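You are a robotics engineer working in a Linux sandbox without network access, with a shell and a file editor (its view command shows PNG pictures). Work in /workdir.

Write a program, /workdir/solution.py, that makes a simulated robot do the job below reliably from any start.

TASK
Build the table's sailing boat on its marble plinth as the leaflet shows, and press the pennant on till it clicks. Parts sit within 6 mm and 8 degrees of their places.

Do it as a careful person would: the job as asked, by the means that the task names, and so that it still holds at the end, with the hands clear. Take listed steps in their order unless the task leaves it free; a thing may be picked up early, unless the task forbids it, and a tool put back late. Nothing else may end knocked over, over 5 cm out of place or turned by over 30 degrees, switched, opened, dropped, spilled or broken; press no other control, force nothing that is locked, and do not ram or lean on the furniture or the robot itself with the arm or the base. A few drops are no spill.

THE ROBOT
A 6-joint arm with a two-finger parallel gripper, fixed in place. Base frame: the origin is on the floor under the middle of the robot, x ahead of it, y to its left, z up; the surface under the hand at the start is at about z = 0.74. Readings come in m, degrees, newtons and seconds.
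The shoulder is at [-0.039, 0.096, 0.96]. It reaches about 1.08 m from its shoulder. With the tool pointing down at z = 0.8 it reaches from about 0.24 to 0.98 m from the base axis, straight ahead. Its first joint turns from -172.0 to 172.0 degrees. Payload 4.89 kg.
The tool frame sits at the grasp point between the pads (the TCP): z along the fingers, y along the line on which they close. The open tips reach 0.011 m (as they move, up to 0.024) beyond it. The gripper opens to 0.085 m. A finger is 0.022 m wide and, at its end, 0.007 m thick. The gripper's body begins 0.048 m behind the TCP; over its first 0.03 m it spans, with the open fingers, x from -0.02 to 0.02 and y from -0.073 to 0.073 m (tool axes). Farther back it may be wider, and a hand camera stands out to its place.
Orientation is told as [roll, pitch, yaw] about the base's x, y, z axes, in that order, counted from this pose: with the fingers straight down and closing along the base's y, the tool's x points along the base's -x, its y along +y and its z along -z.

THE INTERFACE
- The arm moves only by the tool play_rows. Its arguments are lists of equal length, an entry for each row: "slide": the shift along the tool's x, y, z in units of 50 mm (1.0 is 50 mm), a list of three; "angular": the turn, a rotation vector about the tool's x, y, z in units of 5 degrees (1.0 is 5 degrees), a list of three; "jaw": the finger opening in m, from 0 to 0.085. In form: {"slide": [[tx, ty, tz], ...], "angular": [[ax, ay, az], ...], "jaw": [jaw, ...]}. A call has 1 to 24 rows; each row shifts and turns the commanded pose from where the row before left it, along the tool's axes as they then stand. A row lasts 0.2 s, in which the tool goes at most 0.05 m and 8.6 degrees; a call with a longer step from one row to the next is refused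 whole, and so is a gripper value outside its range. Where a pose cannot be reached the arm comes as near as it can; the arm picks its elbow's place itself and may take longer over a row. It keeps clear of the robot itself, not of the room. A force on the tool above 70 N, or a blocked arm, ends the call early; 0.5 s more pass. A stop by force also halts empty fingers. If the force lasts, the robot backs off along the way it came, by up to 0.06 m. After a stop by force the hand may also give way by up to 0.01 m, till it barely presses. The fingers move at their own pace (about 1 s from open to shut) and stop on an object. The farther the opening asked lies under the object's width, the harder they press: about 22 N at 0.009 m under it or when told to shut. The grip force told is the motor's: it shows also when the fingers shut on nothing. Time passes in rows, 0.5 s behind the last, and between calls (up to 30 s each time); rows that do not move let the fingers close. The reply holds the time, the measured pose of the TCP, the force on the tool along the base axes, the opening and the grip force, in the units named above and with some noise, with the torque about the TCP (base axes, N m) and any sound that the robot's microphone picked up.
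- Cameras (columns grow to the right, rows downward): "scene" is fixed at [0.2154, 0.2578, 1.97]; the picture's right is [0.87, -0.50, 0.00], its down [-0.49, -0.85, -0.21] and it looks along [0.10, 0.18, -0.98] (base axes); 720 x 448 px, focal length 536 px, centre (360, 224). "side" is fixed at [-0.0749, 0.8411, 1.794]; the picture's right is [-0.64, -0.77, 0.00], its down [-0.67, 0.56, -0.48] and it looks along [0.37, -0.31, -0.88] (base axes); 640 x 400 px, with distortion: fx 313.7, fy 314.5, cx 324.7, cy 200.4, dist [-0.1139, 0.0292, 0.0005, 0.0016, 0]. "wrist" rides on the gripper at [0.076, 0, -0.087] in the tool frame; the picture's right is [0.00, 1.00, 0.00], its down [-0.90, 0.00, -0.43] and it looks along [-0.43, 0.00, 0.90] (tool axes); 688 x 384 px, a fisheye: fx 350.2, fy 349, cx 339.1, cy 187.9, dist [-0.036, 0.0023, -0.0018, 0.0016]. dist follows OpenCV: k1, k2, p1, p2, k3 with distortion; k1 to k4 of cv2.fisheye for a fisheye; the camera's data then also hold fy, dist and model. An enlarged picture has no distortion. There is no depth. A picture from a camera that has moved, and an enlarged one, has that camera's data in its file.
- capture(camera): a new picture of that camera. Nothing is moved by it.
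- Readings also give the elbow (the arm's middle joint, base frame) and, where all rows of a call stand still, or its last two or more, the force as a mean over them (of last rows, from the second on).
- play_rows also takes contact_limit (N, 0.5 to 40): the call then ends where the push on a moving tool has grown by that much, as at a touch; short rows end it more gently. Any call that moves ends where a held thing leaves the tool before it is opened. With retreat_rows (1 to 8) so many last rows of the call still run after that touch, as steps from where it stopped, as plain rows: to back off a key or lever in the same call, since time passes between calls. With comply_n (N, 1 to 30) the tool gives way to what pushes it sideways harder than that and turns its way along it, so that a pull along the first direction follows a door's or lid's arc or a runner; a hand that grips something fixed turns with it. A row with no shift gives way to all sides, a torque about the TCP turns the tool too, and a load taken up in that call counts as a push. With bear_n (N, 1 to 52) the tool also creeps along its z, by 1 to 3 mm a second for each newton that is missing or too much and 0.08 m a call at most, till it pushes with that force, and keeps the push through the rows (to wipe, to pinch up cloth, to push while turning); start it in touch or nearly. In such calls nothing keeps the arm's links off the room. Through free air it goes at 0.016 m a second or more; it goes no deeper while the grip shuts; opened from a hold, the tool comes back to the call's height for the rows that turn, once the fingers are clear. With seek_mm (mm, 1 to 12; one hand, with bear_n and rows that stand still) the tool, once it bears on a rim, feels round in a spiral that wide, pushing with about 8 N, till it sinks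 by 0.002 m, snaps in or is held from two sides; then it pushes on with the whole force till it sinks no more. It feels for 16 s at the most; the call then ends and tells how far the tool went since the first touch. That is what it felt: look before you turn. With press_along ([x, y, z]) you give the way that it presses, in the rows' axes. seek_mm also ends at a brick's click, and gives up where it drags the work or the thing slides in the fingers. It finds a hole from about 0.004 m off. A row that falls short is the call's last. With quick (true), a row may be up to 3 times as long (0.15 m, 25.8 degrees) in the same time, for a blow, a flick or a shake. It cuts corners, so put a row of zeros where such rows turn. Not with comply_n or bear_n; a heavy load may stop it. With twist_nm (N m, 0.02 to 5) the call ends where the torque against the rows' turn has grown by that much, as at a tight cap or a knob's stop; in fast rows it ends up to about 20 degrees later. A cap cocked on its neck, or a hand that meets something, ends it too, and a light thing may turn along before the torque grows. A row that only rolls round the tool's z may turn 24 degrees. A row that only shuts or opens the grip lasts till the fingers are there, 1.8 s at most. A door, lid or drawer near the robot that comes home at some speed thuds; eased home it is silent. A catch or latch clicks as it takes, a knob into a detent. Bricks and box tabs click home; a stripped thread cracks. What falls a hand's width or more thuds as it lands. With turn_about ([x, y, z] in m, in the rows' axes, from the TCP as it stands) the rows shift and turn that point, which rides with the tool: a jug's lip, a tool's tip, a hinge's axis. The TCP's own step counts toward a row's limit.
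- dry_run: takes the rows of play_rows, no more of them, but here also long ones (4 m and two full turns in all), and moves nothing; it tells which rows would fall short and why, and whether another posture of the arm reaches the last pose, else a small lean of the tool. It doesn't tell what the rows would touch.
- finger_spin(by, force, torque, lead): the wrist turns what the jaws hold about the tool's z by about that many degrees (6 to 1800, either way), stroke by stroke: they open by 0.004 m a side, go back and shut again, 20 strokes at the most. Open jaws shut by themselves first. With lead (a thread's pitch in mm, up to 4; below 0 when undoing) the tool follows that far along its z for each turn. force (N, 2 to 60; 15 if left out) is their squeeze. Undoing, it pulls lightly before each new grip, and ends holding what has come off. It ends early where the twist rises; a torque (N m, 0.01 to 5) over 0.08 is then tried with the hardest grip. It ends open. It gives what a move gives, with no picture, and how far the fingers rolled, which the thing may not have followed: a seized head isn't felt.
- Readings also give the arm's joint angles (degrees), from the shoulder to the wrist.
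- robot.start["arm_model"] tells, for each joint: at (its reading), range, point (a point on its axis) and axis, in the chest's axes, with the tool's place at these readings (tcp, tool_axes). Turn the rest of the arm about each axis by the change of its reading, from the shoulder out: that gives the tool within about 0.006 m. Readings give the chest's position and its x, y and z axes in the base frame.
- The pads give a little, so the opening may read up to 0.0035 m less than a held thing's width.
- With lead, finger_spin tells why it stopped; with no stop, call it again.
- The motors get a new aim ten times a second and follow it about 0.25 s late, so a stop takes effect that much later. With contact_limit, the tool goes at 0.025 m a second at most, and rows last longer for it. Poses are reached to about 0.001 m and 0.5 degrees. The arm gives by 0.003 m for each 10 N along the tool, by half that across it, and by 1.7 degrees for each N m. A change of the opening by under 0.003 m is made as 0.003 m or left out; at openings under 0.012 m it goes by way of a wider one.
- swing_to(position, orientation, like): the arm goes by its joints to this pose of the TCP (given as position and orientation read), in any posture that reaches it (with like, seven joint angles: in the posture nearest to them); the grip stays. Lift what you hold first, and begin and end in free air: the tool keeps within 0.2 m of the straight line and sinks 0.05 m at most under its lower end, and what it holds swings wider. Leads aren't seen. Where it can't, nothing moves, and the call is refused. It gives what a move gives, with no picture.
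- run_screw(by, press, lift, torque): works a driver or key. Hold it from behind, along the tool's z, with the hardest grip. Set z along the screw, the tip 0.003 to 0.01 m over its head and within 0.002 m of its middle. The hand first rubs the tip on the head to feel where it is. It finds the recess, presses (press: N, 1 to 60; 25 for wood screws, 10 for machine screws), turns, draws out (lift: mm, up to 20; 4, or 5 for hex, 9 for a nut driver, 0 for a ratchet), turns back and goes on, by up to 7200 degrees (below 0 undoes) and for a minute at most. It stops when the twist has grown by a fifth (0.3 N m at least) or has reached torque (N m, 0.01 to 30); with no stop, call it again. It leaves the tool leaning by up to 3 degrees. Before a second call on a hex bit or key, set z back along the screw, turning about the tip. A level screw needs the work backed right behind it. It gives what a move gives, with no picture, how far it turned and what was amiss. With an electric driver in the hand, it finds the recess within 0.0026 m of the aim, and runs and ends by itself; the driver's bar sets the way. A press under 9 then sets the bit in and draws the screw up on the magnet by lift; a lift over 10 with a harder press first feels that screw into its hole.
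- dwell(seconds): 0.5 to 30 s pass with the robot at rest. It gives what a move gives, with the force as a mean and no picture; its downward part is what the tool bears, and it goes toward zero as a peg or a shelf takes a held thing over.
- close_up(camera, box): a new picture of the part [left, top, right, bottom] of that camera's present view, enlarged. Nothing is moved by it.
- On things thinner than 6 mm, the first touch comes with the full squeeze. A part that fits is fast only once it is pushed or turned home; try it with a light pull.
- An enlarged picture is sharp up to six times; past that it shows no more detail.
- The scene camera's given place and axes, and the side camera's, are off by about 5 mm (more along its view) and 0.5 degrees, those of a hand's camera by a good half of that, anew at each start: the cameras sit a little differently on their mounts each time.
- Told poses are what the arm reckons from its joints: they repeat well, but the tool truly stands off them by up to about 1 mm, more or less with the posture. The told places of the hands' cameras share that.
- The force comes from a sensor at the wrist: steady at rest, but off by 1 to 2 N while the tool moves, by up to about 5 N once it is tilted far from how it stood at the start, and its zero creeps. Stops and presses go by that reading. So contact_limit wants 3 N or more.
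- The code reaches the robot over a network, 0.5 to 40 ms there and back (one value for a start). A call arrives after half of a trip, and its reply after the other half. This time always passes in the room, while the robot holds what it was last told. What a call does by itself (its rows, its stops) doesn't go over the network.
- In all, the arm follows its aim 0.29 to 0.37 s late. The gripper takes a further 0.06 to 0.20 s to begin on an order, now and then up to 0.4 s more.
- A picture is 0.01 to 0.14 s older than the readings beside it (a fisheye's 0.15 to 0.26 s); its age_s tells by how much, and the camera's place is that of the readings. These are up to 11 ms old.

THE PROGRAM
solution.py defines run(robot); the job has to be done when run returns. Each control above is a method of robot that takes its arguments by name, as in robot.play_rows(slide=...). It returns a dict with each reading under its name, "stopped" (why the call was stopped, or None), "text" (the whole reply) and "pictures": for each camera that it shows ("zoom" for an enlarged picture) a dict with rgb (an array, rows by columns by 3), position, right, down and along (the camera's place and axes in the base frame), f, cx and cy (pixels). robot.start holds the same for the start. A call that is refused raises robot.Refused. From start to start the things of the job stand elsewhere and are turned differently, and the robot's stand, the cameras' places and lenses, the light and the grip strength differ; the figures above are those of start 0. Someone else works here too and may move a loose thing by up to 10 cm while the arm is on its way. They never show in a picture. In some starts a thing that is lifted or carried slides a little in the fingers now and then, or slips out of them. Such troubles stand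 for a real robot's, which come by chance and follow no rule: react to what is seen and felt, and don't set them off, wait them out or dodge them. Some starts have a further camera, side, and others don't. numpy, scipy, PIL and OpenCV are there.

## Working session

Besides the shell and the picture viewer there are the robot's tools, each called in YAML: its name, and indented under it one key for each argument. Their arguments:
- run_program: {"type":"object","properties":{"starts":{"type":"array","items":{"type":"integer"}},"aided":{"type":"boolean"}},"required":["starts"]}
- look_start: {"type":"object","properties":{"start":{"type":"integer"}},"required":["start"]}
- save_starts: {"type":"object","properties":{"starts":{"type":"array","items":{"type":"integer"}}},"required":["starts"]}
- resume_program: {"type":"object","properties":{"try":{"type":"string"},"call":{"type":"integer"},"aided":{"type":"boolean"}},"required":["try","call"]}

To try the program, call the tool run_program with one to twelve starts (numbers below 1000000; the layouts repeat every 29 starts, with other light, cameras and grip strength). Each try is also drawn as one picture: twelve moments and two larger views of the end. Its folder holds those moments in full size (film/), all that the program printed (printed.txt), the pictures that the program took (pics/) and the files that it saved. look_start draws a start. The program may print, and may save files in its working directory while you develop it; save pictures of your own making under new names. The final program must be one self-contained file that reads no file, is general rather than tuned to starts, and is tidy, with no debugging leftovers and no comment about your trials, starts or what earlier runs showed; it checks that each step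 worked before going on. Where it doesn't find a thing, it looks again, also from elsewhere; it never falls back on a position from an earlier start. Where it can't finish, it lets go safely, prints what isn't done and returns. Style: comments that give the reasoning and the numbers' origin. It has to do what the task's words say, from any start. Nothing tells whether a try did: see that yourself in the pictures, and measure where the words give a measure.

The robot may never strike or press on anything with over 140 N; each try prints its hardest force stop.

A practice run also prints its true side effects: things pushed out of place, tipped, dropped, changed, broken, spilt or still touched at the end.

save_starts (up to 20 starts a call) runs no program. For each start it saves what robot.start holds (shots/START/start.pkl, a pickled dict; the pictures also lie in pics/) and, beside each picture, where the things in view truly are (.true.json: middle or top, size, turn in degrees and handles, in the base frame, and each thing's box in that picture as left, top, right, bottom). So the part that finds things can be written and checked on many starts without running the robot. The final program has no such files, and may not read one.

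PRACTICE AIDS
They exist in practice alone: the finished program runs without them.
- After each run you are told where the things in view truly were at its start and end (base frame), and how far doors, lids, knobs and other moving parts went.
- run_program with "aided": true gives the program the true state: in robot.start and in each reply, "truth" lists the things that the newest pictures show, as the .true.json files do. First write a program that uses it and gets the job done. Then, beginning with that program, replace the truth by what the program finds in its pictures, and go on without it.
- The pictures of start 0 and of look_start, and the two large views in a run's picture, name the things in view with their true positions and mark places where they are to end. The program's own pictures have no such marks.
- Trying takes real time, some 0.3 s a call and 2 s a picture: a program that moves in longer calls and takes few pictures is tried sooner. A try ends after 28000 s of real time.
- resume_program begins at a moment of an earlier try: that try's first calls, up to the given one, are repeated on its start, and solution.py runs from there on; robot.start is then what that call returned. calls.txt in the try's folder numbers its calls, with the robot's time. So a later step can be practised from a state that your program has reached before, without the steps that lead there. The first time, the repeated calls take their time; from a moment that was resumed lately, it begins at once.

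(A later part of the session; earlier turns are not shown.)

```bash
cd /workdir; cat src/65_holds.py src/70_eyes.py
```

```text
# --------------------------------------------------------------------------- choosing holds

ALONG, ACROSS = (1, 0, 0), (0, 1, 0)


def round_pinches(middle, axis, angles, width, cost=0.0):
    """Pinches on something round, turned about its axis from the one across the boat."""
    return [(middle, turn(axis, angle)[:3, 1], width, cost + abs(angle) / 150) for angle in angles]


def mast_pinches(z, cost=0.0):
    return round_pinches((0, 0, z), "z", (0, -15, 15, -35, 35), 11, cost)


def neck_pinches(*heights):
    """Pinches on a square tenon, near either of its sides: these reach a sail that lies flat."""
    return [((0, y, z), ALONG, 8, 1) for y in (-2.5, 2.5) for z in heights]


def flag_pinch(yaw):
    """A pinch from the flag's tip to the far side of the pennant's cap."""
    closing = turn("z", yaw)[:3, 0]
    return (0, 0, 11.5) - 16.5 * closing, closing, 48, 1


# Where a part can be pinched: the middle between the pads (mm), the line on which they close,
# the width there (mm), and a cost that puts the firmest pinches first. The dear ones serve to
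# fetch a part out of a tight spot, or to stand it up again if it has fallen.
PINCHES = {
    "hull": [((x, 0, -7), ACROSS, 58, abs(x) / 40) for x in (0, -20, 20)]
    + [((-28, 0, 6), ALONG, 8, 2), ((-10, 0, -23), UP, 46, 1)],
    "cabin": [((x, 0, 12), ACROSS, 36, abs(x + 23) / 60) for x in (-23, -45, 0)]
    + [((-23, 0, 10), ALONG, 78, 1), ((-23, 0, 10), UP, 20, 1)],
    "lifebuoy": [((0, 0, 5.3), turn("z", yaw)[:3, 1], 36, 0) for yaw in range(0, 180, 15)],
    # The wheel rolls off single spokes, so each pad takes two.
    "wheel": round_pinches((-8, 0, 23.5), "x", (-22.5, 22.5, -67.5, 67.5), 32.3, 0.2)
    + [((-1.9, 0, 21), ALONG, 15.8, 0), ((0, 0, -12), ACROSS, 8, 1), ((-4, 0, 9.2), UP, 62.5, 2)]
    + [((1.5, 0, z), ACROSS, 12, 0.5) for z in (6, 22)],
    "rudder": [((-13, 0, 7.3), ALONG, 42, 0.1), ((-13, 0, 7.3), UP, 15.4, 1)]
    + [((x, 0, 7.3), ACROSS, 12, 0) for x in (-13, 0)],
    "mizzen": mast_pinches(102) + mast_pinches(85, 0.1) + neck_pinches(9, 13),
    "jib": [((0, 0, 22), ACROSS, 8, 0), ((-22, 0, 75), ACROSS, 4.2, 1)] + neck_pinches(10, 14),
    "main sail": mast_pinches(157) + mast_pinches(135, 0.1) + neck_pinches(20, 28),
    "pennant": round_pinches((0, 0, 11), "z", (0, -15, 15, -35, 35), 15)
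    + [flag_pinch(-9), flag_pinch(9), ((0, 0, 11), UP, 22, 1)],
}
APPROACH = 0.05       # the hand comes in along its own axis over this distance
SHOVE = 0.05          # how far a part is pushed when no hold reaches it
EXTRA_LEG = 2.0       # the cost of setting a part down and taking it anew


@lru_cache(maxsize=None)
def all_holds(name):
    """Every pinch at every lean and depth: tool poses in the part's frame, widths and costs."""
    tools, widths, costs = [], [], []
    for middle, closing, width, cost in PINCHES[name]:
        for lean, flip in product(range(0, 360, 10), (0, 180)):
            frame = pose(np.array(middle) / 1000) @ tipping(ACROSS, closing)
            frame = frame @ turn("y", lean) @ turn("z", flip)
            for aside, depth in product((0, -4, 4, -7, 7), (2, 4, 7, 11, 15)):
                tools.append(frame @ pose((aside / 1000, 0, depth / 1000 - finger_reach(width / 1000))))
                widths.append(width / 1000)
                costs.append(cost + 1.5 / depth + 1.5 / (11 - abs(aside)))      # far from the pad's edges
    return np.array(tools), np.array(widths), np.array(costs)


def openings(width):
    """The usual opening round a part, and a narrow one. Under 0.012 m the jaws make a detour."""
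    return [min(OPEN, max(width + 2 * side, 0.014)) for side in (0.006, 0.003)]


@lru_cache(maxsize=None)
def fits_in_hand(name, index):
    """Whether both pads and nothing else meet the part, in the hold and on the way into it."""
    tools, widths, _ = all_holds(name)
    back, width = inverse(tools[index]), widths[index]
    points = apply(back, SHAPES[name].cloud)
    if hand_gap(points, width + 0.003) < 0.0009 or any(
            hand_gap(points + (0, 0, way), openings(width)[1]) < 0.002 for way in (0.015, 0.03)):
        return False
    # A pad that lands 1.5 mm off must not press on a sail either: that would jam the tenon.
    x, y, z = apply(back, SHAPES[name].fine_cloud).T
    inside = np.minimum(0.011 - np.abs(x), 0.019 - np.abs(z - finger_reach(width) + 0.019))
    if np.any(np.abs(np.abs(y[inside > -0.0015]) - width / 2 - 0.01) < 0.0095):
        return False
    gripped = y[(inside > 0.0015) & (np.abs(y) < width / 2 + 0.001)]
    return len(gripped) > 0 and np.ptp(gripped) > width - 0.0025


def tenon_in_sight(name, hold, width):
    """The share of the tenon's tip that the hand's camera sees in a hold."""
    tip = box((-4, 4), (-4, 4), (1.5 - TENON,)) / 1000
    bodies = [(SHAPES[name], np.eye(4)), (hand_shape(round(width * 1000)), hold)]
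    return in_sight(apply(hold, CAMERA[:3, 3]), tip, bodies)


def pushed(points, spot, shift):
    """Where the points of a thing on the table are, at five stages of a push on one spot.

    Friction resists turning about as inertia would, so the thing turns as in a blow.
    """
    stages, step = [], shift / 5
    for _ in range(5):
        arms = (points - points.mean(0))[:, :2]
        x, y, _ = spot - points.mean(0)
        swing = (x * step[1] - y * step[0]) / (np.sum(arms ** 2) / len(arms) + x ** 2 + y ** 2)
        points = apply(pose(spot + step) @ turn("z", np.degrees(swing)), points - spot)
        spot = spot + step
        stages.append(points)
    return stages


class Planner:
    """Finds the hold, and if need be the stops on the way, that bring a part to its seat."""

    def __init__(self, world, name, failed=()):
        self.world, self.name = world, name
        self.tools, self.widths, self.costs = all_holds(name)
        for hold in failed:       # holds like one that has failed are tried last
            alike = np.linalg.norm(self.tools[:, :3] - hold[:3], axis=1) < (0.4, 0.4, 0.4, 0.012)
            self.costs = self.costs + 0.8 * alike.all(1)
        self.room = Room(world.bodies([name]))
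        self.rough_costs, self.visits = {}, {}

    def support(self, berth):
        """The height of the flat that the part stands on; a masthead has none."""
        place = self.world.place_of(berth)
        if berth.carrier == "main sail":
            return TABLE
        if self.name in WITH_TENON and berth.entry:
            return place[2, 3]
        return apply(place, SHAPES[self.name].corners)[:, 2].min()

    def tip_height(self, berth, holds, width):
        """How far the fingertips stay above that flat, in one hold or in many."""
        heights = box_heights(self.world.place_of(berth) @ holds, width)
        return heights[..., :TIP_BOXES].min(-1) - self.support(berth)

    def drop(self, berth):
        """How far short of its seat a part may be let go: once a tenon is well in, it slides on."""
        return 0.008 if self.name in WITH_TENON and berth.entry else 0.0

    def rough(self, berth, drop=0.0):
        """For all holds at a berth: a cost for the lean, and for the fingertips' want of room."""
        if (berth, drop) not in self.rough_costs:
            tools = self.world.place_of(berth) @ self.tools
            lean = np.degrees(np.arccos(np.clip(-tools[:, 2, 2], -1, 1)))
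            height = np.zeros(len(tools))
            for width in np.unique(self.widths):
                same = self.widths == width
                height[same] = np.where(box_heights(tools[same], width).min(1) < TABLE - drop, -1,
                                        self.tip_height(berth, self.tools[same], width))
            cost = 0.5 * (lean / 45) ** 2 + (lean > 63) + np.where(
                height > 0.0014, (0.0008 / np.maximum(height, 1e-4)) ** 2, 1.5 - height / 0.005)
            self.rough_costs[berth, drop] = np.where((lean < 82) & (height > 0.0014 - drop), cost, np.inf)
        return self.rough_costs[berth, drop]

    def visit(self, berth, hold, width):
        """The least gap as the hand comes to a berth and leaves it, and the opening to use there."""
        tool = self.world.place_of(berth) @ hold
        backed = [joints_for(tool @ pose((0, 0, -back))) for back in (0, 0.015, 0.03, APPROACH)]
        raised = [joints_for(shifted(tool, share * (berth.entry + 0.02) * UP)) for share in (0.5, 1)]
        if any(joints is None for joints in backed + raised) or np.ptp([j[5] for j in backed + raised]) > 90:
            return -1.0, None
        support = self.support(berth)

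        def least(postures, jaw):
            return min(self.room.gap(joints, jaw, support=support) for joints in postures)

        carried = least(raised, width)
        if carried < 0.001:
            return carried, None
        wide, narrow = openings(width)
        gap = min(carried, least(backed, wide))
        if gap < 0.004:
            other = min(carried, least(backed, narrow))
            if other > gap + 0.001:
                return other, narrow
        return gap, wide

    def tightness(self, berth, index):
        """A cost for the gaps that a hold leaves at a berth."""
        if (berth, index) not in self.visits:
            gap, _ = self.visit(berth, self.tools[index], self.widths[index])
            self.visits[berth, index] = 0.5 * (0.005 / gap) ** 2 if gap > 0.0018 else np.inf
        return self.visits[berth, index]

    def leg(self, source, target, bound=np.inf):
        """The cheapest hold that serves at both berths, as (cost, index), if it beats the bound."""
        rough = self.costs + self.rough(source) + self.rough(target, self.drop(target))
        best = bound, None
        for index in np.argsort(rough):
            cost = rough[index]
            if cost >= best[0] - 0.1:         # a gain this small is not worth looking for
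                break
            if not fits_in_hand(self.name, index):
                continue
            if self.name in WITH_TENON and target.entry:
                cost += 3 * max(0, 0.5 - tenon_in_sight(self.name, self.tools[index], self.widths[index]))
            for berth in (target, source):
                if cost < best[0]:
                    cost += self.tightness(berth, index)
            if cost < best[0]:
                best = cost, index
        return best

    def fallback(self, hold, width):
        """The best berth that a part can be put in with the hold that the hand has on it now."""
        for berths in (STEPS[self.name], self.holes(), self.table_berths()):
            usable = [berth for berth in berths if self.serves(berth, hold, width)]
            if usable:
                return max(usable, key=lambda berth: -(self.world.place_of(berth) @ hold)[2, 2])
        return None

    def serves(self, berth, hold, width):
        """Whether a hold will do at a berth; a part may fall 2 mm."""
        return (self.tip_height(berth, hold, width) > -0.002 - self.drop(berth)
                and self.visit(berth, hold, width)[0] > 0.001)

    def takes_part(self, berth):
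        """Whether the part has room at a berth; the rudder's blade has to hang beside the block."""
        cloud = SHAPES[self.name].cloud
        hanging = apply(berth.offset, cloud[(cloud[:, 2] < -0.002) & (cloud[:, 0] < -0.006)])
        over_block = np.all(np.abs(hanging[:, :2]) < SHAPES[berth.carrier].high[:2] + 0.002, axis=1)
        gaps = self.room.tree.query(apply(self.world.place_of(berth), cloud[cloud[:, 2] > 0.006]))[0]
        return not over_block.any() and gaps.min() > 0.004

    def holes(self):
        """The places on the blocks where the part can be set down for a while."""
        return ([berth for berth in spare_berths(self.name) if self.takes_part(berth)]
                + (PENNANT_PROPS if self.name == "pennant" else []))

    def table_berths(self):
        """The ways in which the part can be laid down on a free spot."""
        spot = pose(self.world.free_spot(self.name))
        return [Berth(None, spot @ turn("z", yaw) @ rest)
                for rest in RESTS[self.name] for yaw in range(0, 360, 45)]

    def route(self, source):
        """The first leg of the best way from a berth to the seat: (hold's index, berth), or None."""
        best = np.inf, None, None
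        reached = {goal: 0.0 for goal in STEPS[self.name]}      # berths, and the cost from each on
        stops = None
        for _ in range(4):
            for berth, onward in sorted(reached.items(), key=lambda item: item[1]):
                cost, index = self.leg(source, berth, best[0] - onward)
                if index is not None:
                    best = cost + onward, index, berth
            if best[0] < min(reached.values()) + EXTRA_LEG + 1.5:
                break
            stops = self.holes() + self.table_berths() if stops is None else stops
            further = {}
            for stop in stops:
                extra = EXTRA_LEG + (0 if stop.carrier else 1)      # a hole holds a part more surely
                least = best[0] - extra - 0.5
                for berth, onward in reached.items():
                    cost, index = self.leg(stop, berth, least - onward)
                    if index is not None:
                        least = cost + onward
                        further[stop] = least + extra
            reached, stops = further, [stop for stop in stops if stop not in further]
            if not reached:
                break
        return None if best[1] is None else best[1:]

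    def pushes(self):
        """The pushes that take a loose part to more open table: (cost, start and heading) pairs."""
        points = apply(self.world.places[self.name], SHAPES[self.name].cloud)
        points = some(points[points[:, 2] > points[:, 2].min() + 0.003], 300)
        for yaw in range(0, 360, 20):
            frame = pose(points.mean(0)) @ turn("z", yaw)
            ahead, aside, _ = apply(inverse(frame), points).T
            for lane in np.arange(aside.min() + 0.005, aside.max(), 0.012):
                tip = frame @ pose((ahead[np.abs(aside - lane) < 0.011].min(), lane, 0))
                stages = pushed(points, tip[:3, 3], SHOVE * tip[:3, 0])
                gaps = [self.room.tree.query(stage, distance_upper_bound=0.08)[0] for stage in stages]
                if np.min(gaps[1:]) > 0.002 and self.world.on_cloth(stages[-1].mean(0)) > 0.05:
                    yield abs(lane) / 10 - np.minimum(gaps[-1], 0.08).mean(), tip

    def shove(self, earlier):
        """How to push a loose part with shut fingers, unlike some earlier pushes: (tool, shift)."""
        whole, support = Room(self.world.bodies()), self.support(self.world.berth_now(self.name))
        options = []
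        for cost, tip in self.pushes():
            for roll, lean, spin in product((0, -30, 30, -55, 55), (0, -25, 25, -50), range(0, 360, 90)):
                tool = tip @ turn("x", 180 + roll) @ turn("y", lean) @ turn("z", spin)
                tool = shifted(tool @ pose((0, 0, -finger_reach(0))), -0.016 * tip[:3, 0])
                tool = shifted(tool, (support + 0.003 - box_heights(tool, 0).min()) * UP)
                tried = sum(np.linalg.norm((tool - other)[:3, 3]) < 0.02 for other in earlier)
                options.append((cost + (abs(roll) + abs(lean)) / 6000 + 0.03 * tried,
                                (tool, (SHOVE + 0.005) * tip[:3, 0])))

        def blocked(option):
            tool, shift = option
            checks = [(whole, tool @ pose((0, 0, -back))) for back in (0, 0.02, APPROACH)]
            checks += [(self.room, shifted(tool, share * shift)) for share in (0.3, 0.6, 1)]
            checks += [(self.room, shifted(tool, 0.8 * shift) @ pose((0, 0, -APPROACH)))]
            free = all((joints := joints_for(one)) is not None
                       and room.gap(joints, 0, support=support) > 0.002 for room, one in checks)
            return 0 if free else np.inf

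        return cheapest(options, blocked)


# --------------------------------------------------------------------------- taking pictures

SKY = TABLE + 0.22            # above the tallest mast in its block
FOLDED = (3, 95, 98, 90)      # joints two to five for a hand drawn in, 0.35 m over the table
WOODEN = [PAINT[paint] for paint in ("wood", "pine", "brass", "orange")]


def some(points, count=40):
    """An even sample of a cloud."""
    return points[::max(1, len(points) // count)]


def cheapest(options, extra):
    """Of (cost, option) pairs, the option that is cheapest with its extra cost; or None.

    The extra costs take long to work out, so they are asked for only while they can matter.
    """
    best = np.inf, None
    for cost, option in sorted(options, key=lambda pair: pair[0]):
        if cost >= best[0]:
            break
        best = min(best, (cost + extra(option), option), key=lambda pair: pair[0])
    return best[1]


def plainly_seen(eye, points, screens, behind):
    """The share of the points that no screen hides, and that have no wood behind them."""
    rays = unit(points - eye)
    free = trace(eye, rays, screens)[0] > np.linalg.norm(points - eye, axis=1) - 0.002
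    return float(np.mean(free & ~np.isin(trace(eye, rays, behind)[3], WOODEN)))


class Eyes:
    """Takes pictures, and brings the arm to where a camera sees what is wanted."""

    def __init__(self, arm, world):
        self.arm, self.world = arm, world
        self.lenses = arm.robot.start["pictures"]
        self.wrist_fix = np.eye(4)        # how the hand's camera sits off its told pose
        self.scene = Picture(self.lenses["scene"])        # keeps the scene camera's true pose
        self.scene.hidden = arm_mask(self.scene, arm.joints)
        self.table_pixels = None
        self.outline_table(self.scene)

    def outline_table(self, picture):
        self.table_pixels = table_outline(picture)
        self.world.cloth = picture.at_height(self.table_pixels, TABLE)[:, :2].astype(np.float32)

    def from_above(self, data):
        picture = Picture(data, self.arm.tool, self.arm.width).seen_from(self.scene.camera)
        picture.hidden = arm_mask(picture, self.arm.joints)
        return picture

    def overview(self, new_outline=False):
        """A picture of the scene camera, in which all but the table top is masked."""
        self.arm.rest()
        picture = self.from_above(self.arm.robot.capture(camera="scene")["pictures"]["scene"])
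        picture.hand += self.arm.carried(self.arm.tool)
        if new_outline:
            self.outline_table(picture)
        table = cv2.fillConvexPoly(np.zeros(picture.hidden.shape, np.uint8), self.table_pixels, 1)
        picture.hidden |= table == 0
        return picture

    def aside_poses(self):
        """Two poses that keep the arm out of the scene camera's way, the nearer one first."""
        moments = cv2.moments(self.world.cloth)
        x, y = np.array([moments["m10"], moments["m01"]]) / moments["m00"] - SHOULDER[:2]
        now = self.arm.joints
        # The hand stands 15 degrees left of the upper arm, so it comes 60 degrees to either side.
        bases = np.clip(np.degrees(np.arctan2(y, x)) + (-80, 45), JOINT_LOW[0] + 1, JOINT_HIGH[0] - 1)
        return [posture([base, *FOLDED, np.clip(now[5], -160, 160)])[0]
                for base in sorted(bases, key=lambda base: abs(base - now[0]))]

    def enlarge(self, camera, pixels, border):
        """The data of an enlarged, square picture round some pixels of a camera's view."""
        size = np.array(self.lenses[camera]["rgb"].shape[1::-1])
        pixels = np.clip(pixels, 0, size)
        half = np.ptp(pixels, axis=0).max() / 2 + border
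        half = np.clip(half, size.max() / 12, size.min() / 2 - 1)       # sixfold is the sharpest
        middle = np.clip((pixels.min(0) + pixels.max(0)) / 2, half + 0.5, size - half - 0.5)
        corners = np.r_[middle - half, middle + half].tolist()
        self.arm.rest()
        return self.arm.robot.close_up(camera=camera, box=corners)["pictures"]["zoom"]

    def close_up(self, points, margin=0.01):
        """An enlarged picture from the hand of the points, as far as its camera sees them."""
        lens = self.lenses["wrist"]
        local = apply(inverse(self.arm.tool @ CAMERA), points)
        off_axis = np.arctan2(np.hypot(local[:, 0], local[:, 1]), local[:, 2])[:, None]
        pixels = unit(local[:, :2]) * lens["f"] * off_axis * (1 + lens["dist"][0] * off_axis ** 2)
        data = self.enlarge("wrist", pixels + (lens["cx"], lens["cy"]),
                            margin * lens["f"] / np.median(local[:, 2]))
        picture = Picture(data, self.arm.tool, self.arm.width)
        picture.cloth = self.world.cloth
        return picture.seen_from(picture.mount @ self.wrist_fix)

    def close_up_from_above(self, points):
        picture = self.from_above(self.enlarge("scene", self.scene.project(points), 15))
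        picture.play = 0.002      # its pose was found at the table's level, and the arm errs too
        return picture

    def move(self, options, extra, gap, floor=TABLE):
        """Goes to the cheapest of some (cost, tool pose) pairs that leaves the given gap."""
        arm, room = self.arm, Room(self.world.bodies(), floor)
        jaw, load = arm.width if arm.part else OPEN, arm.load
        reachable = [(cost + 0.5 * travel(arm.joints, joints), (tool, joints))
                     for cost, tool in options if (joints := joints_for(tool)) is not None]
        best = cheapest(reachable, lambda option: extra(*option)
                        if room.gap(option[1], jaw, load) > gap else np.inf)
        if best is None:
            raise Trouble("the arm finds no place to look from")
        arm.go(room, best[0])

    def view(self, points, others, margin=0.01, headings=None, lean=0, floor=TABLE):
        """Goes to where the hand's camera sees the points past the other bodies, and looks.

        The look is to have one of the `headings`, and the hand about the given `lean`; the camera
        looks 25.5 degrees flatter than the hand leans.
        """
        middle = (points.min(0) + points.max(0)) / 2
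        # The picture spans 31 degrees to each side, and the fingers reach 0.13 m past the camera.
        distance = max(0.19, 2.0 * (np.linalg.norm(points - middle, axis=1).max() + margin))
        hand = hand_shape(round((self.arm.width if self.arm.part else OPEN) * 1000))
        options = []
        for yaw, tilt, more in product(range(0, 360, 15), (-15, 0, 15, 30), (0, 0.05, 0.12, 0.2)):
            astray = np.abs((yaw - np.array(headings or yaw) + 180) % 360 - 180).min()
            options.append(((astray + abs(tilt - lean)) / 40 + more / 0.1,
                            pose(middle) @ turn("z", yaw) @ turn("y", 180 - tilt)
                            @ pose(-apply(CAMERA, (0, 0, distance + more)))))

        def hidden(tool, _):
            eye, screens = apply(tool, CAMERA[:3, 3]), [*others, (hand, tool), *self.arm.carried(tool)]
            return (5 - 4 * in_sight(eye, some(points), screens)
                    - plainly_seen(eye, some(points), [], others))

        self.move(options, hidden, 0.028, floor)
        picture = self.close_up(points, margin)
        picture.hand += self.arm.carried(self.arm.tool)
        return picture

    def view_berth(self, hover, mouth, carrier):
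        """A picture from beside a berth, of the held part and of the hole or peg it is to meet.

        Right over the berth the part would hide the hole, and wood does not show before wood.
        """
        arm, bodies = self.arm, self.world.bodies()
        hand, others = hand_shape(round(arm.width * 1000)), self.world.bodies([carrier])
        load = arm.load
        heights = apply(hover, load)[:, 2]
        foot = some(load[heights < heights.min() + 0.02])

        def unclear(tool, _):
            camera = tool @ CAMERA
            local = apply(inverse(camera), mouth)
            framed = np.mean(np.all(np.abs(local[:, :2]) < local[:, 2:] * (0.8, 0.5), axis=1))
            screens = [*others, (hand, tool), *arm.carried(tool)]
            return 0.3 * (2 - plainly_seen(camera[:3, 3], apply(tool, foot), [], bodies)
                          - framed * plainly_seen(camera[:3, 3], some(mouth), screens, others))

        self.move([(up + out, shifted(hover, out * turn("z", yaw)[:3, 0] + up * UP))
                   for up, out, yaw in product((0, 0.02, 0.05, 0.1, 0.16), (0.03, 0.05, 0.08, 0.12),
                                               range(0, 360, 30))], unclear, 0.012)
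        return self.close_up(np.vstack([apply(arm.tool, load), mouth]))

    def view_held(self):
        """Pictures of the held part from both cameras.

        The hand's camera sees a flat part edge on, and cannot tell how far it has slid or swung
        between the pads. So the hand leans aside till the scene camera sees the part's side.
        """
        arm, bodies, eye = self.arm, self.world.bodies(), self.scene.eye
        hand, load = hand_shape(round(arm.width * 1000)), some(arm.load, 80)

        def unclear(tool, joints):
            points = apply(tool, load)
            rays = unit(points - eye)
            middles, radii = arm_cover(joints)
            passes = np.linalg.norm(np.cross(middles - eye, rays[:, None]), axis=2)
            on_cloth = [cv2.pointPolygonTest(self.table_pixels, pixel, True) > 15
                        for pixel in self.scene.project(points).tolist()]
            share = np.mean(np.all(passes > radii, axis=1) & on_cloth)
            return 2 - (1.5 * share * plainly_seen(eye, points, [(hand, tool)], bodies)
                        + 0.5 * plainly_seen(apply(tool, CAMERA[:3, 3]), points, [], bodies))

        options = []
        for x, y, z, yaw, lean in product((-0.2, -0.1, 0, 0.1, 0.2), (-0.2, -0.1, 0, 0.1, 0.2),
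                                          (0.16, 0.26), range(0, 360, 30), (-60, -45, 45, 60)):
            tool = (pose(self.world.places["plinth"][:3, 3] + (x, y, z))
                    @ turn("z", yaw) @ turn("x", 180 + lean))
            options.append((1 - abs(tool[:3, 1] @ unit(tool[:3, 3] - eye)), tool))
        self.move(options, unclear, 0.025)
        points = apply(arm.tool, arm.load)
        return [self.close_up(points), self.close_up_from_above(points)]
```

```bash
cd /workdir; cat src/80_builder.py
```

```text
# --------------------------------------------------------------------------- building

BACK = pose((0, 0, -APPROACH))
PADS = pose((0, 0, 0.012))        # about where the pads bear on a part, in the tool frame
ROLLING = ("lifebuoy", "mizzen", "main sail", "pennant")
HOVER = 0.01                      # how far a part stays over its peg or hole till it is lowered
# Where to try, in mm, if a part lands on the rim. A chamfer takes up about 1.2 mm.
NUDGES = [[(0, 0, 0), *[radius * turn("z", yaw)[:3, 0] for yaw in range(first, 360, step)]]
          for radius, first, step in ((1.3, 0, 90), (1.5, 45, 90), (2.6, 0, 45))]


class Builder:
    """Takes the parts and puts them in their places, looking before and after each move."""

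    def __init__(self, robot):
        self.arm, self.world = Arm(robot), World()
        self.eyes = Eyes(self.arm, self.world)
        self.scout = Scout(self.eyes)
        self.target = None        # the berth that the held part is going to
        self.pinch = None         # the hold in which it was picked
        self.unladen = None       # the force on the tool just before a grip
        self.failed_holds = {name: [] for name in STEPS}
        self.shoves = []          # the tool's poses at the start of each push so far

    def carry_to(self, tool):
        self.arm.go(Room(self.world.bodies()), tool)

    def pick(self, name):
        """Takes a part in a hold that suits its next berth, and lifts it clear."""
        arm, world = self.arm, self.world
        planner, source = Planner(world, name, self.failed_holds[name]), world.berth_now(name)
        route = planner.route(source)
        if route is None:
            self.shove(name, planner)
            raise Trouble(f"no hold reached the {name} where it lay")
        index, self.target = route
        hold, width = planner.tools[index], planner.widths[index]
        opening = planner.visit(source, hold, width)[1]
        self.failed_holds[name].append(hold)
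        arm.go(Room(world.bodies()), source.offset @ hold @ BACK, opening)

        # Someone may have moved the part while the arm was on its way.
        picture = self.eyes.close_up(apply(source.offset, SHAPES[name].cloud))
        if self.scout.refit(name, [picture]).doubt > MUCH_DOUBT:
            self.scout.relocate(name)
            raise Trouble(f"the {name} was not as it had been seen")
        source = world.berth_now(name)
        if not Planner(world, name).serves(source, hold, width):
            raise Trouble(f"the {name} needs another hold")

        mishap = self.grasp(source.offset @ hold, width) or self.lift(name, source.entry + 0.02)
        if mishap:
            self.let_go(opening)
            self.scout.relocate(name)
            raise Trouble(f"{mishap} at the {name}")
        self.failed_holds[name].pop()
        arm.part, arm.hold, self.pinch = name, hold, hold
        world.forget(name)

    def shove(self, name, planner):
        """Pushes a part out of a tight spot, and looks how it lies then."""
        arm, world = self.arm, self.world
        plan = None if world.berths[name] else planner.shove(self.shoves)
        if plan:
            tool, shift = plan
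            self.shoves.append(tool)
            arm.go(Room(world.bodies()), tool @ BACK, 0)
            arm.grip(0)
            if not arm.straight(tool, 0.003, contact_limit=4):
                arm.slide(shift, 0.003, contact_limit=5)
                world.set(name, shifted(world.places[name], (arm.tool - tool)[:3, 3] * 0.8))
                arm.slide(-0.2 * shift)
            arm.straight(arm.aim @ BACK, 0.008)
        self.scout.relocate(name)

    def grasp(self, tool, width):
        """Brings the fingers round a part, ready to stop at a touch. Returns any mishap."""
        arm = self.arm
        arm.reach(tool @ BACK, 0.02, 0.001)
        stopped = (arm.straight(tool @ pose((0, 0, -0.012)), 0.005, contact_limit=5)
                   or arm.straight(tool, 0.002, contact_limit=5))
        if not stopped:
            arm.reach(tool)
        elif difference(arm.tool, tool)[0] < 0.003:       # the tips have brushed the table
            arm.slide(0.001 * UP)
        else:
            return "the fingers met something"
        self.unladen = arm.feel()
        arm.grip(0)
        return "the grip failed" if abs(arm.width - width) > 0.0045 else None     # pads give 3.5 mm

    def lift(self, name, height):
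        """Lifts what is gripped, and weighs it on the way. Returns any mishap."""
        # The hull weighs 2.4 N and the other parts under 0.6 N. A tenon that jams would take its
        # block along, which takes 2.5 N to tip.
        arm = self.arm
        down, width, most = arm.aim, arm.width, 4.5 if name == "hull" else 2.1
        for rise in (0.008, height):
            stopped = arm.straight(shifted(down, rise * UP), 0.004)
            if arm.width < max(EMPTY, width - 0.005):
                return "the fingers slipped off"
            if stopped or (self.unladen - arm.feel())[2] > most:
                arm.straight(down, 0.002, contact_limit=8)
                return "something stuck"
        return None

    def let_go(self, opening):
        """Opens the fingers and draws them back along the way that they came."""
        self.arm.grip(opening)
        self.arm.part = None
        self.arm.straight(self.arm.aim @ BACK, 0.008)

    def squared_hold(self):
        """The hold without the tilts and shifts that flat pads do not allow: these are errors."""
        pinch, hold = self.pinch, self.arm.hold
        if self.arm.part in ROLLING:
            pinch = turn("z", heading(hold @ turn("z", 90)) - heading(pinch @ turn("z", 90))) @ pinch
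        slide = as_step(inverse(pinch @ PADS) @ hold @ PADS) * (1, 0, 1, 0, 1, 0)
        return pinch @ PADS @ nudge(slide) @ inverse(PADS)

    def fit_in_hand(self, pictures, spread, width, slides=(np.eye(4),)):
        """Fits the held part, starting from its hold with each of some slides between the pads."""
        arm, name, pads = self.arm, self.arm.part, self.arm.tool @ PADS

        def fits(places):
            for place in places:
                yield fit(pictures, SHAPES[name], place, spread, self.world.bodies(), width, pads)

        square = inverse(self.squared_hold() @ PADS)
        first, *others = [pads @ slide @ square for slide in slides]
        best = best_of(fits([first, arm.held_place, *others]), 0.5)
        # A round part rolls between the pads, and a fit may then take one face of its thin sail or
        # flag for the other.
        rolled = [best.place @ turn("z", side * roll) for roll in (3, 7, 13, 22, 35) for side in (-1, 1)]
        return best_of(chain([best], fits(rolled if name in ROLLING else [])), 0.5)

    def hover_pose(self):
        seated = self.world.place_of(self.target) @ self.arm.hold
        return shifted(seated, (self.target.entry + HOVER) * UP)

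    def take_aim(self, most_doubt):
        """Looks at the part and its berth in one picture, so that the arm's errors cancel.

        Returns whether both are about as they were thought to be.
        """
        arm, world, carrier = self.arm, self.world, self.target.carrier
        mouth = apply(world.place_of(self.target), SHAPES[arm.part].cloud)
        if carrier:
            points = apply(world.places[carrier], SHAPES[carrier].cloud)
            mouth = points[cKDTree(mouth).query(points)[0] < 0.008]
        picture = self.eyes.view_berth(self.hover_pose(), mouth, carrier)

        # As the pads close, a part may turn a little between them, and a round one may roll.
        held = self.fit_in_hand([picture], spreads((1, 0.5, 1), (3, 1.5, 5)), 0.004)
        pads = arm.tool @ PADS
        x, _, z, _, swing, _ = as_step(inverse(pads) @ held.place @ inverse(arm.held_place) @ pads)
        if held.doubt > most_doubt or np.hypot(x, z) > 0.0018 or abs(np.degrees(swing)) > 2.5:
            return False
        arm.hold = inverse(held.place) @ arm.tool
        if not carrier:
            return True

        place, rocks = world.places[carrier], carrier in WITH_TENON
        seen = fit([picture], SHAPES[carrier], place,
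                   spreads(1.5, 0.7 if rocks else (0.05, 0.05, 0.2)),
                   [*world.bodies([carrier]), *arm.carried(arm.tool)], 0.005, place if rocks else None)
        if seen.support < GOOD_FIT and seen.doubt > most_doubt + 0.25:
            self.scout.relocate(carrier)
            return False
        world.set(carrier, seen.place)
        return True

    def study(self):
        """Finds how the part has slid in the fingers, and a berth that suits the new hold."""
        arm = self.arm
        pictures = self.eyes.view_held()
        slides = [pose((x, 0, z)) @ turn("y", swing) for swing in (0, -8, 8, -18, 18, -32, 32, -55, 55)
                  for x, z in ((0, 0), (0, 0.008), (-0.008, 0.003), (0.008, 0.003))]
        best = self.fit_in_hand(pictures, spreads((4, 0.5, 4), (3, 6, 6)), 0.008, slides)
        if not best.sound:
            return False
        arm.hold = inverse(best.place) @ arm.tool
        planner = Planner(self.world, arm.part)
        if not planner.serves(self.target, arm.hold, arm.width):
            self.target = planner.fallback(arm.hold, arm.width)
        return self.target is not None

    def lower(self, nudges):
        """Lowers the part by feel. Returns whether it is down; if not, it is drawn out again."""
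        arm, berth = self.arm, self.target
        place = self.world.place_of(berth)
        axis, seated = place[:3, 2] if berth.entry else UP, place @ arm.hold
        spare = Planner(self.world, arm.part).tip_height(berth, arm.hold, arm.width)
        lowest = max(-0.004, 0.0007 - spare)

        def height():
            return (arm.tool - seated)[:3, 3] @ axis

        self.carry_to(self.hover_pose())
        for aside in nudges:
            arm.reach(shifted(seated, place[:3, :3] @ aside / 1000 + (berth.entry + 0.003) * axis), 0.004)
            # A stop comes 0.25 s late, so 1 mm rows add some 3 N to the limit. The second,
            # firmer push lets a chamfer bend the arm the rest of the way aside.
            for limit in (4, 7):
                arm.slide((lowest - height()) * axis, 0.001, contact_limit=limit)
                arm.check_held()
                if height() < max(lowest, 0) + 0.002 or not berth.entry:
                    return True
            if height() < min(0.007, berth.entry / 3):
                return True
            wedged = height() < berth.entry - 0.004       # in the hole, but askew
            arm.slide((berth.entry + 0.003 - height()) * axis, 0.002)
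            if wedged:
                break
        arm.slide(HOVER * axis)
        return False

    def put(self):
        """Brings the held part to its berth, or to another if it has slid too far in the fingers."""
        self.arm.check_held()
        patterns = list(NUDGES)
        for attempt in range(7):
            if not patterns or (attempt > 0 and not self.study()):
                break
            # A part that has just been studied is trusted more: the hand may see little of it.
            if self.take_aim(0.5 + 0.1 * attempt if attempt else 0.35) and self.lower(patterns.pop(0)):
                return self.release()
        return self.lay_down()

    def release(self):
        """Lets go of a part at its berth, and looks how it has come to stand."""
        arm, name = self.arm, self.arm.part
        opening = Planner(self.world, name).visit(self.target, arm.hold, arm.width)[1]
        self.let_go(opening or openings(arm.width)[1])
        self.world.set(name, self.world.place_of(self.target))
        self.scout.confirm(name)

    def lay_down(self):
        """Lays a part whose hold is unknown or useless on a free spot, by feel."""
        arm, name = self.arm, self.arm.part
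        spot = self.world.free_spot(name)
        level = tipping(arm.aim[:3, 2], -UP) @ pose(rotation=arm.aim[:3, :3])
        hangs = 0.024 - min(0.0, apply(level, arm.load)[:, 2].min())
        opening = OPEN
        try:
            self.carry_to(shifted(level, spot + (hangs + SHAPES[name].radius / 2) * UP))
        except Trouble:
            if not arm.part:
                raise
            # It is hemmed in where it was picked, so it goes back there.
            spot, opening = self.world.ground(arm.held_place[:3, 3]), openings(arm.width)[1]
        arm.slide((TABLE + 0.002 - box_heights(arm.aim, arm.width).min()) * UP, 0.002, contact_limit=3.5)
        self.let_go(opening)
        if not self.scout.identify(name, pose(spot) @ RESTS[name][0]):
            self.world.forget(name)

    def build(self, name):
        """Does one step of the leaflet, looking again and trying anew when something goes wrong."""
        setbacks = 0      # how often the part has been held up since it was picked
        for _ in range(16):
            try:
                if setbacks > 1 and self.arm.part:
                    self.lay_down()
                if not self.arm.part and name not in self.world.places:
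                    self.scout.find(name)
                if self.world.seated(name):
                    return
                self.scout.refresh()
                if not self.arm.part:
                    setbacks = 0
                    self.pick(name)
                self.put()
            except Trouble as trouble:
                setbacks += 1
                print(f"Trying again, as {trouble}.")
        raise Hopeless(f"the {name} would not go in its place")

    def press_pennant(self):
        """Pushes the pennant with the shut fingertips. Returns whether it has clicked."""
        arm = self.arm
        top = self.world.places["pennant"] @ pose((0, 0, SHAPES["pennant"].high[2]))
        above = top @ turn("x", 180) @ pose((0, 0, -0.02 - finger_reach(0)))
        self.eyes.move([(0, above @ turn("z", yaw)) for yaw in range(0, 360, 30)], lambda *_: 0, 0.003)
        arm.grip(0)
        start, free = arm.aim, arm.feel()
        arm.straight(start @ pose((0, 0, 0.028)), 0.001, contact_limit=4)
        # Each step adds about 4 N, and push fits go home under 30 N at most.
        for _ in range(16):
            if arm.clicked or (arm.feel() - free)[2] > 34:
                break
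            arm.straight(arm.aim @ pose((0, 0, 0.0015)), 0.001)
        arm.straight(start, 0.003)
        return arm.clicked

    def survey(self):
        for aside in 2 * self.eyes.aside_poses():
            try:
                return self.scout.survey(aside)
            except Trouble as trouble:
                print(f"Looking again, as {trouble}.")
        raise Hopeless("the kit cannot be made out")

    def work(self):
        self.survey()
        for name in STEPS:
            self.arm.clicked = False
            self.build(name)
        for _ in range(3):
            if self.arm.clicked or self.press_pennant():
                break
            self.scout.confirm("pennant")
            self.build("pennant")
        else:
            raise Hopeless("the pennant does not click")
        for name in STEPS:        # a later step may have disturbed an earlier one
            self.scout.confirm(name)
            self.build(name)

    def retire(self):
        """Lays down whatever is still held, and takes the hand away from the boat."""
        try:
            if self.arm.part:
                self.lay_down()
            floor = TABLE if len(self.world.places) > len(STEPS) else SKY
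            self.arm.go(Room(self.world.bodies(), floor), self.eyes.aside_poses()[0])
        except (Trouble, self.arm.robot.Refused) as reason:
            print(f"The arm stays where it is, as {reason}.")


def run(robot):
    builder = Builder(robot)
    try:
        builder.work()
        print("The boat is built, and its pennant has clicked.")
    except (Hopeless, Trouble, robot.Refused) as reason:
        missing = [name for name in STEPS if not builder.world.seated(name)]
        print(f"Not done, as {reason}. Not in place: {', '.join(missing) or 'nothing'}.")
    builder.retire()
```

```bash
cd /workdir; cat src/75_scout.py
```

```text
# --------------------------------------------------------------------------- finding things

PRESENT = 0.15        # a thing scores 0.25 to 0.75 where it is, and under 0.15 elsewhere
LOOSE_PARTS = ("hull", "cabin", "lifebuoy", "rudder", "wheel")
ASLANT = (55, 125, 235, 305)      # headings, from the bow, that show all of a part's lean and height


def yaw_step(shape):
    return 6 if shape.radius > 0.08 else 15


def lying(name, shift, yaw):
    """The spreads for a thing on a flat. A part may rock by 1 mm; the plinth and blocks cannot."""
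    rise = 1.0 if name in STEPS else 0.05
    tilt = np.degrees(rise / 1000 / SHAPES[name].radius)
    return spreads((shift, shift, rise / 2), (tilt, tilt, yaw))


def best_of(fits, enough=np.inf):
    """The best of some fits; the rest is not worked out once one is good enough."""
    best = None
    for one in fits:
        if best is None or one.merit > best.merit + 0.05:       # the earlier ones are likelier
            best = one
        if best.merit > enough:
            break
    return best


class Scout:
    """Finds the things, and keeps their places in the world up to date."""

    def __init__(self, eyes):
        self.eyes, self.arm, self.world = eyes, eyes.arm, eyes.world

    def company(self, name):
        """A thing's shape with all that rides on it, and the other bodies."""
        return self.world.assembly(name), self.world.bodies(self.world.family(name))

    def candidates(self, picture, name, count=3):
        """The likeliest places of a thing in a wide picture, the best one first."""
        shape, others = self.company(name)
        evidence = Evidence(picture, others, shape.radius, picture.eye[2] - TABLE)
        found = []
        for pixel in evidence.spots(shape, 6):
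            # A part that has fallen may lie on top of whatever is known to stand there.
            reach = evidence.picture.trace([pixel], others if name in STEPS else [])[0][0]
            flat = max(TABLE, picture.eye[2] + reach * evidence.picture.rays([pixel])[0, 2])
            x, y, _ = evidence.picture.at_height([pixel], flat + apply(RESTS[name][0], shape.middle)[2])[0]
            found += evidence.search(shape, RESTS[name], np.array([x, y, flat]),
                                     0.6 * shape.radius, yaw_step(shape))
        if shape.radius < 0.08:
            return leading(found, shape, count, apart=180)
        fits = [fit([picture], shape, place, spreads((10, 10, 0.1), (0.01, 0.01, 5)), others, 0.016)
                for place in leading(found, shape, count)]
        fits.sort(key=lambda one: -one.support - evidence.presence(shape, one.place)[0])
        return [one.place for one in fits]

    def best_fit(self, pictures, evidences, shape, others, found, spread):
        """Fits the leading guesses; returns the best place, or None if none is borne out."""
        best = 0.0, None
        for guess in leading(found, shape, 5):
            place, support, _ = fit(pictures, shape, guess, spread, others,
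                                    min(0.012, shape.radius / 6))
            presence = np.mean([evidence.presence(shape, place)[0] for evidence in evidences])
            # Glare, or wood behind wood, lowers the presence; a fine outline makes up for that.
            merit = support + presence
            if support > GOOD_FIT and (presence > PRESENT or merit > 0.85) and merit > best[0]:
                best = merit, place
        return best[1]

    def identify(self, name, guess):
        """Looks at a likely place from close by: does the thing lie there, and how?"""
        shape, others = self.company(name)
        self.world.set(name, guess)
        points, spot = apply(guess, shape.cloud), apply(guess, shape.middle)
        pictures, evidences = [], []

        def look(*how):
            pictures.append(self.eyes.view(points, others, *how))
            distance = np.linalg.norm(spot - pictures[-1].eye)
            evidences.append(Evidence(pictures[-1], others, shape.radius, distance))

        look(0.03)
        ground = self.world.ground(spot + 0.005 * UP, self.world.family(name))
        found = evidences[0].search(shape, RESTS[name], ground, 0.03, yaw_step(shape))
        place = self.best_fit(pictures, evidences, shape, others, found, lying(name, 5, 8))
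        if place is None and name in STEPS and evidences[0].shows_paint(shape):
            # It may lean on something or lie on it; a second side tells how high it is.
            look(0.04, [heading(pictures[0].camera) - 90 + side for side in (-110, 110)], 15)
            found = search_in_space(evidences, shape, spot + 0.015 * UP, 0.04)
            place = self.best_fit(pictures, evidences, shape, others, found, spreads(6, 15))
        if place is not None:
            self.world.set(name, place)
        return place is not None

    def wide_pictures(self):
        """Ever new pictures of the table: with the arm on either side, then from the hand."""
        for aside in self.eyes.aside_poses():
            self.arm.go(Room(self.world.bodies()), aside)
            yield self.eyes.overview()
        for x, y in product((0, -0.3, 0.3), (0, -0.2, 0.2)):
            patch = box((x - 0.13, x + 0.13), (y - 0.1, y + 0.1), (0,))
            yield self.eyes.view(apply(self.world.places["plinth"], patch), self.world.bodies(), 0.04)

    def find(self, name, first=()):
        """Looks for a thing in the given pictures, then in new ones, till it is identified."""
        tried = []
        for picture in chain(first, self.wide_pictures()):
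            for guess in self.candidates(picture, name):
                spot = apply(guess, SHAPES[name].middle)
                if sum(np.linalg.norm(spot - other) < 0.015 for other in tried) < 2:
                    tried.append(spot)
                    if self.identify(name, guess):
                        return
        raise Hopeless(f"the {name} is nowhere to be seen")

    def refit(self, name, pictures, width=0.004, rises=(0,)):
        """Fits a thing where it is thought to be, and notes its place if the fit is sound."""
        shape, place, others = SHAPES[name], self.world.places[name], self.world.bodies([name])
        if self.world.berths[name] and name != "hull":        # it can only rock in its hole
            swing = np.degrees(0.002 / min(shape.radius, 0.06))
            spread, frame = spreads((1, 1, 2 if len(rises) > 1 else 1), swing), place
        else:
            spread, frame = lying(name, 2, 3), None
        best = best_of((fit(pictures, shape, shifted(place, rise * UP), spread, others, width, frame)
                        for rise in rises), 0.45)
        if best.sound:
            self.world.set(name, best.place)
        return best

    def measure(self, name, sides=1, width=0.004):
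        """Refits a thing in new views. It may sit higher or lower on its peg than was thought."""
        place, others = self.world.places[name], self.world.bodies([name])
        points = apply(place, SHAPES[name].cloud)
        headings, pictures = [heading(place) + yaw for yaw in ASLANT], []
        for _ in range(sides):
            pictures.append(self.eyes.view(points, others, 0.012, headings, 15))
            used = heading(pictures[-1].camera) - 90
            headings = [one for one in headings if np.cos(np.radians(one - used)) < 0.1]
        rises = (0, 0.005, 0.01, -0.005, 0.016) if self.world.berths[name] else (0,)
        return self.refit(name, pictures, width, rises).sound

    def confirm(self, name):
        """Makes sure how a part stands. All else is aimed from the hull, so it gets two views."""
        if not self.measure(name, 2 if name == "hull" else 1):
            self.relocate(name)

    def relocate(self, name):
        """Finds a thing that a picture did not show as expected: first from two other sides."""
        if self.measure(name, 2, 0.008):
            return
        # It may have been moved together with what it rides on.
        base, stayed = name, self.world.places[name]
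        while self.world.berths[base]:
            base = self.world.berths[base].carrier
        if base != name:
            if not self.measure(base, 2, 0.008):
                self.find(base)
            moved = difference(stayed, self.world.places[name])[0] > 0.002
            if moved and self.measure(name, 2, 0.008):
                return
        if not self.identify(name, stayed):
            self.find(name)

    def refresh(self):
        """Checks in an overview that nothing has been moved, and finds what has."""
        picture = self.eyes.overview()
        evidence = Evidence(picture, [(SHAPES["leaflet"], self.world.places["leaflet"])], 0.02, 1.0)
        loose = [name for name, berth in self.world.berths.items() if not berth and name != "leaflet"]
        for name in loose:
            shape, others = self.company(name)
            place = self.world.places[name]
            score, seen = evidence.presence(shape, place)
            seen *= in_sight(picture.eye, some(apply(place, shape.cloud)), others)
            if seen > 0.7 and score < PRESENT and not self.measure(name):
                self.find(name, [picture])

    def roughly(self, name, guess, picture, others):
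        """A large thing's place to a few millimetres, before the hand's camera is calibrated."""
        shape = SHAPES[name]
        evidence = Evidence(picture, others, shape.radius, np.linalg.norm(guess[:3, 3] - picture.eye))
        found = evidence.search(shape, RESTS[name], guess[:3, 3], 0.04, yaw_step(shape))
        return fit([picture], shape, leading(found, shape, 1)[0], lying(name, 8, 5), others, 0.012).place

    def look_into_block(self, guess):
        """Tells which block stands at a place, and which way round, by the parts that it holds."""
        plain = SHAPES["sail block"]
        others = self.world.bodies(SPARE_X)
        room_taken = apply(guess, box(*zip(plain.low, (*plain.high[:2], SKY - TABLE))))
        outward = min((heading(guess) + yaw for yaw in (90, 270)),
                      key=lambda yaw: -turn("z", yaw)[:2, 0] @ guess[:2, 3])
        picture = self.eyes.view(room_taken, [], 0.02, [outward], 15, SKY)
        place = self.roughly("sail block", guess, picture, others)
        evidence = Evidence(picture, [*others, (plain, place)], 0.05,
                            np.linalg.norm(place[:3, 3] - picture.eye))

        def merit(option):
            return np.mean([evidence.presence(SHAPES[part], option[1] @ berth.offset, 4)[0]
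                            for part, berth in STOWED.items() if berth.carrier == option[0]])

        *_, second, best = sorted(product(SPARE_X, (place, place @ turn("z", 180))), key=merit)
        if merit(best) - merit(second) < 0.2:         # the true one leads by 0.4 or more
            raise Trouble("a block is not where the overview showed it")
        return *best, picture

    def calibrate_wrist(self):
        """Finds how the hand's camera sits, and the plinth's exact place, from four sides."""
        shape, others = self.company("plinth")
        guess = self.world.places["plinth"]
        first = self.eyes.view(apply(guess, shape.cloud), others, 0.03)
        place = self.roughly("plinth", guess, first, others)
        points = apply(place, shape.cloud)
        pictures = [self.eyes.view(points, others, 0.015, [heading(place) + yaw], lean)
                    for yaw, lean in ((60, 15), (120, -15), (240, 15), (300, -15))]
        # The task gives about 3 mm and 0.3 degrees for the camera, and 1 mm for the arm.
        fix, plinth = calibrate(pictures, [(shape, place)], spreads(3, 0.4), lying("plinth", 6, 2))
        if plinth.support < 0.6:      # views that agree bear out 0.85 of the outline or more
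            raise Trouble("the views of the plinth do not agree")
        self.eyes.wrist_fix = fix
        # The name plate and the thick peg tell the bow from the stern.
        either = [fit(pictures, shape, plinth.place @ turn("z", yaw), spreads(0.2, 0.05), others, 0.001)
                  for yaw in (0, 180)]
        self.world.set("plinth", max(either, key=lambda one: one.support).place)

    def survey(self, aside):
        """Finds everything on the table. The hand stays high till the masts are known."""
        world, eyes = self.world, self.eyes
        self.arm.go(Room(world.bodies(), SKY), aside)
        world.places.clear()
        world.berths.clear()
        overview = eyes.overview(new_outline=True)
        for name in ("leaflet", "plinth", *SPARE_X, "hull"):
            world.set(name, self.candidates(overview, name)[0])
        rough = dict(world.places)

        blocks = [self.look_into_block(rough[name]) for name in SPARE_X]
        if blocks[0][0] == blocks[1][0]:
            raise Trouble("the two blocks cannot be told apart")
        for block, place, _ in blocks:
            world.set(block, place)
        for part, berth in STOWED.items():
            world.set(part, world.place_of(berth))
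        self.calibrate_wrist()
        for block, _, picture in blocks:
            for name in world.family(block):
                self.refit(name, [picture.seen_from(picture.mount @ eyes.wrist_fix)], 0.008)

        # The plinth and the blocks are now known well enough to tell how the scene camera hangs.
        anchors = [(SHAPES[name], world.places[name]) for name in ("plinth", *SPARE_X)]
        overview.mount = shifted(overview.camera, (world.places["plinth"] - rough["plinth"])[:3, 3])
        calibrate([overview], anchors, spreads(15, 0.7))
        eyes.scene.camera = overview.camera
        for name in ("leaflet", *LOOSE_PARTS):
            world.set(name, self.candidates(overview, name)[0])
        for name in LOOSE_PARTS:
            self.find(name, [overview])
```

```bash
cd /workdir/dev; sed -i '/runs=room.ways_out/d' /tmp/b.py; PYTHONPATH=.:$PYTHONPATH python /tmp/b.py 2>&1 | tail -40
```

```text
[0.162 0.534 0.877] 0.0058314896672964096
[0.158 0.534 0.877] 0.007308445267379284
[0.158 0.534 0.881] 0.007491428732872009
[0.154 0.534 0.881] 0.008968574158847331
[0.15  0.534 0.881] 0.009342414654791355
[0.15  0.534 0.885] 0.009322958394885063
[0.15  0.53  0.885] 0.01001996935904026
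[0.15  0.53  0.889] 0.010988625697791576
[0.15  0.53  0.893] 0.01156195905059576
[0.15  0.53  0.897] 0.011617679684450228
[0.15  0.53  0.901] 0.011541563320602653
[0.15  0.53  0.905] 0.011550119116489586
[0.15  0.53  0.909] 0.011588737907149427
[0.15  0.53  0.913] 0.011524541904569044
[0.154 0.53  0.913] 0.012793720096349716
[0.154 0.53  0.917] 0.013154086984694004
[0.154 0.53  0.921] 0.014465125605463982
[0.154 0.53  0.925] 0.015059285193681717
[0.154 0.53  0.929] 0.015453214153647423
[0.154 0.53  0.933] 0.016689287826418875
[0.154 0.53  0.937] 0.01860863934457302
[0.154 0.53  0.941] 0.020784648463129995
[0.154 0.53  0.966] 0.028703896328806877
[0.154 0.53  0.981] 0.0325448177754879
[0.154 0.53  0.981] 0.0325448177754879
[0.167 0.54  0.979] 0.026515141129493713
[0.181 0.549 0.978] 0.03075571544468403
[0.195 0.558 0.977] 0.036273423582315445
[0.209 0.566 0.976] 0.04
[0.224 0.574 0.975] 0.04
[0.238 0.581 0.975] 0.04
[0.253 0.588 0.975] 0.04
[0.268 0.593 0.975] 0.04
[0.283 0.599 0.976] 0.04
[0.285 0.599 0.976] 0.04
[0.285 0.599 0.976] 0.04
[0.285 0.599 0.933] 0.04
[0.285 0.599 0.89 ] 0.02264813066591589
[0.285 0.599 0.886] 0.02021621571937235
[0.285 0.599 0.886] 0.020216215719372353
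```

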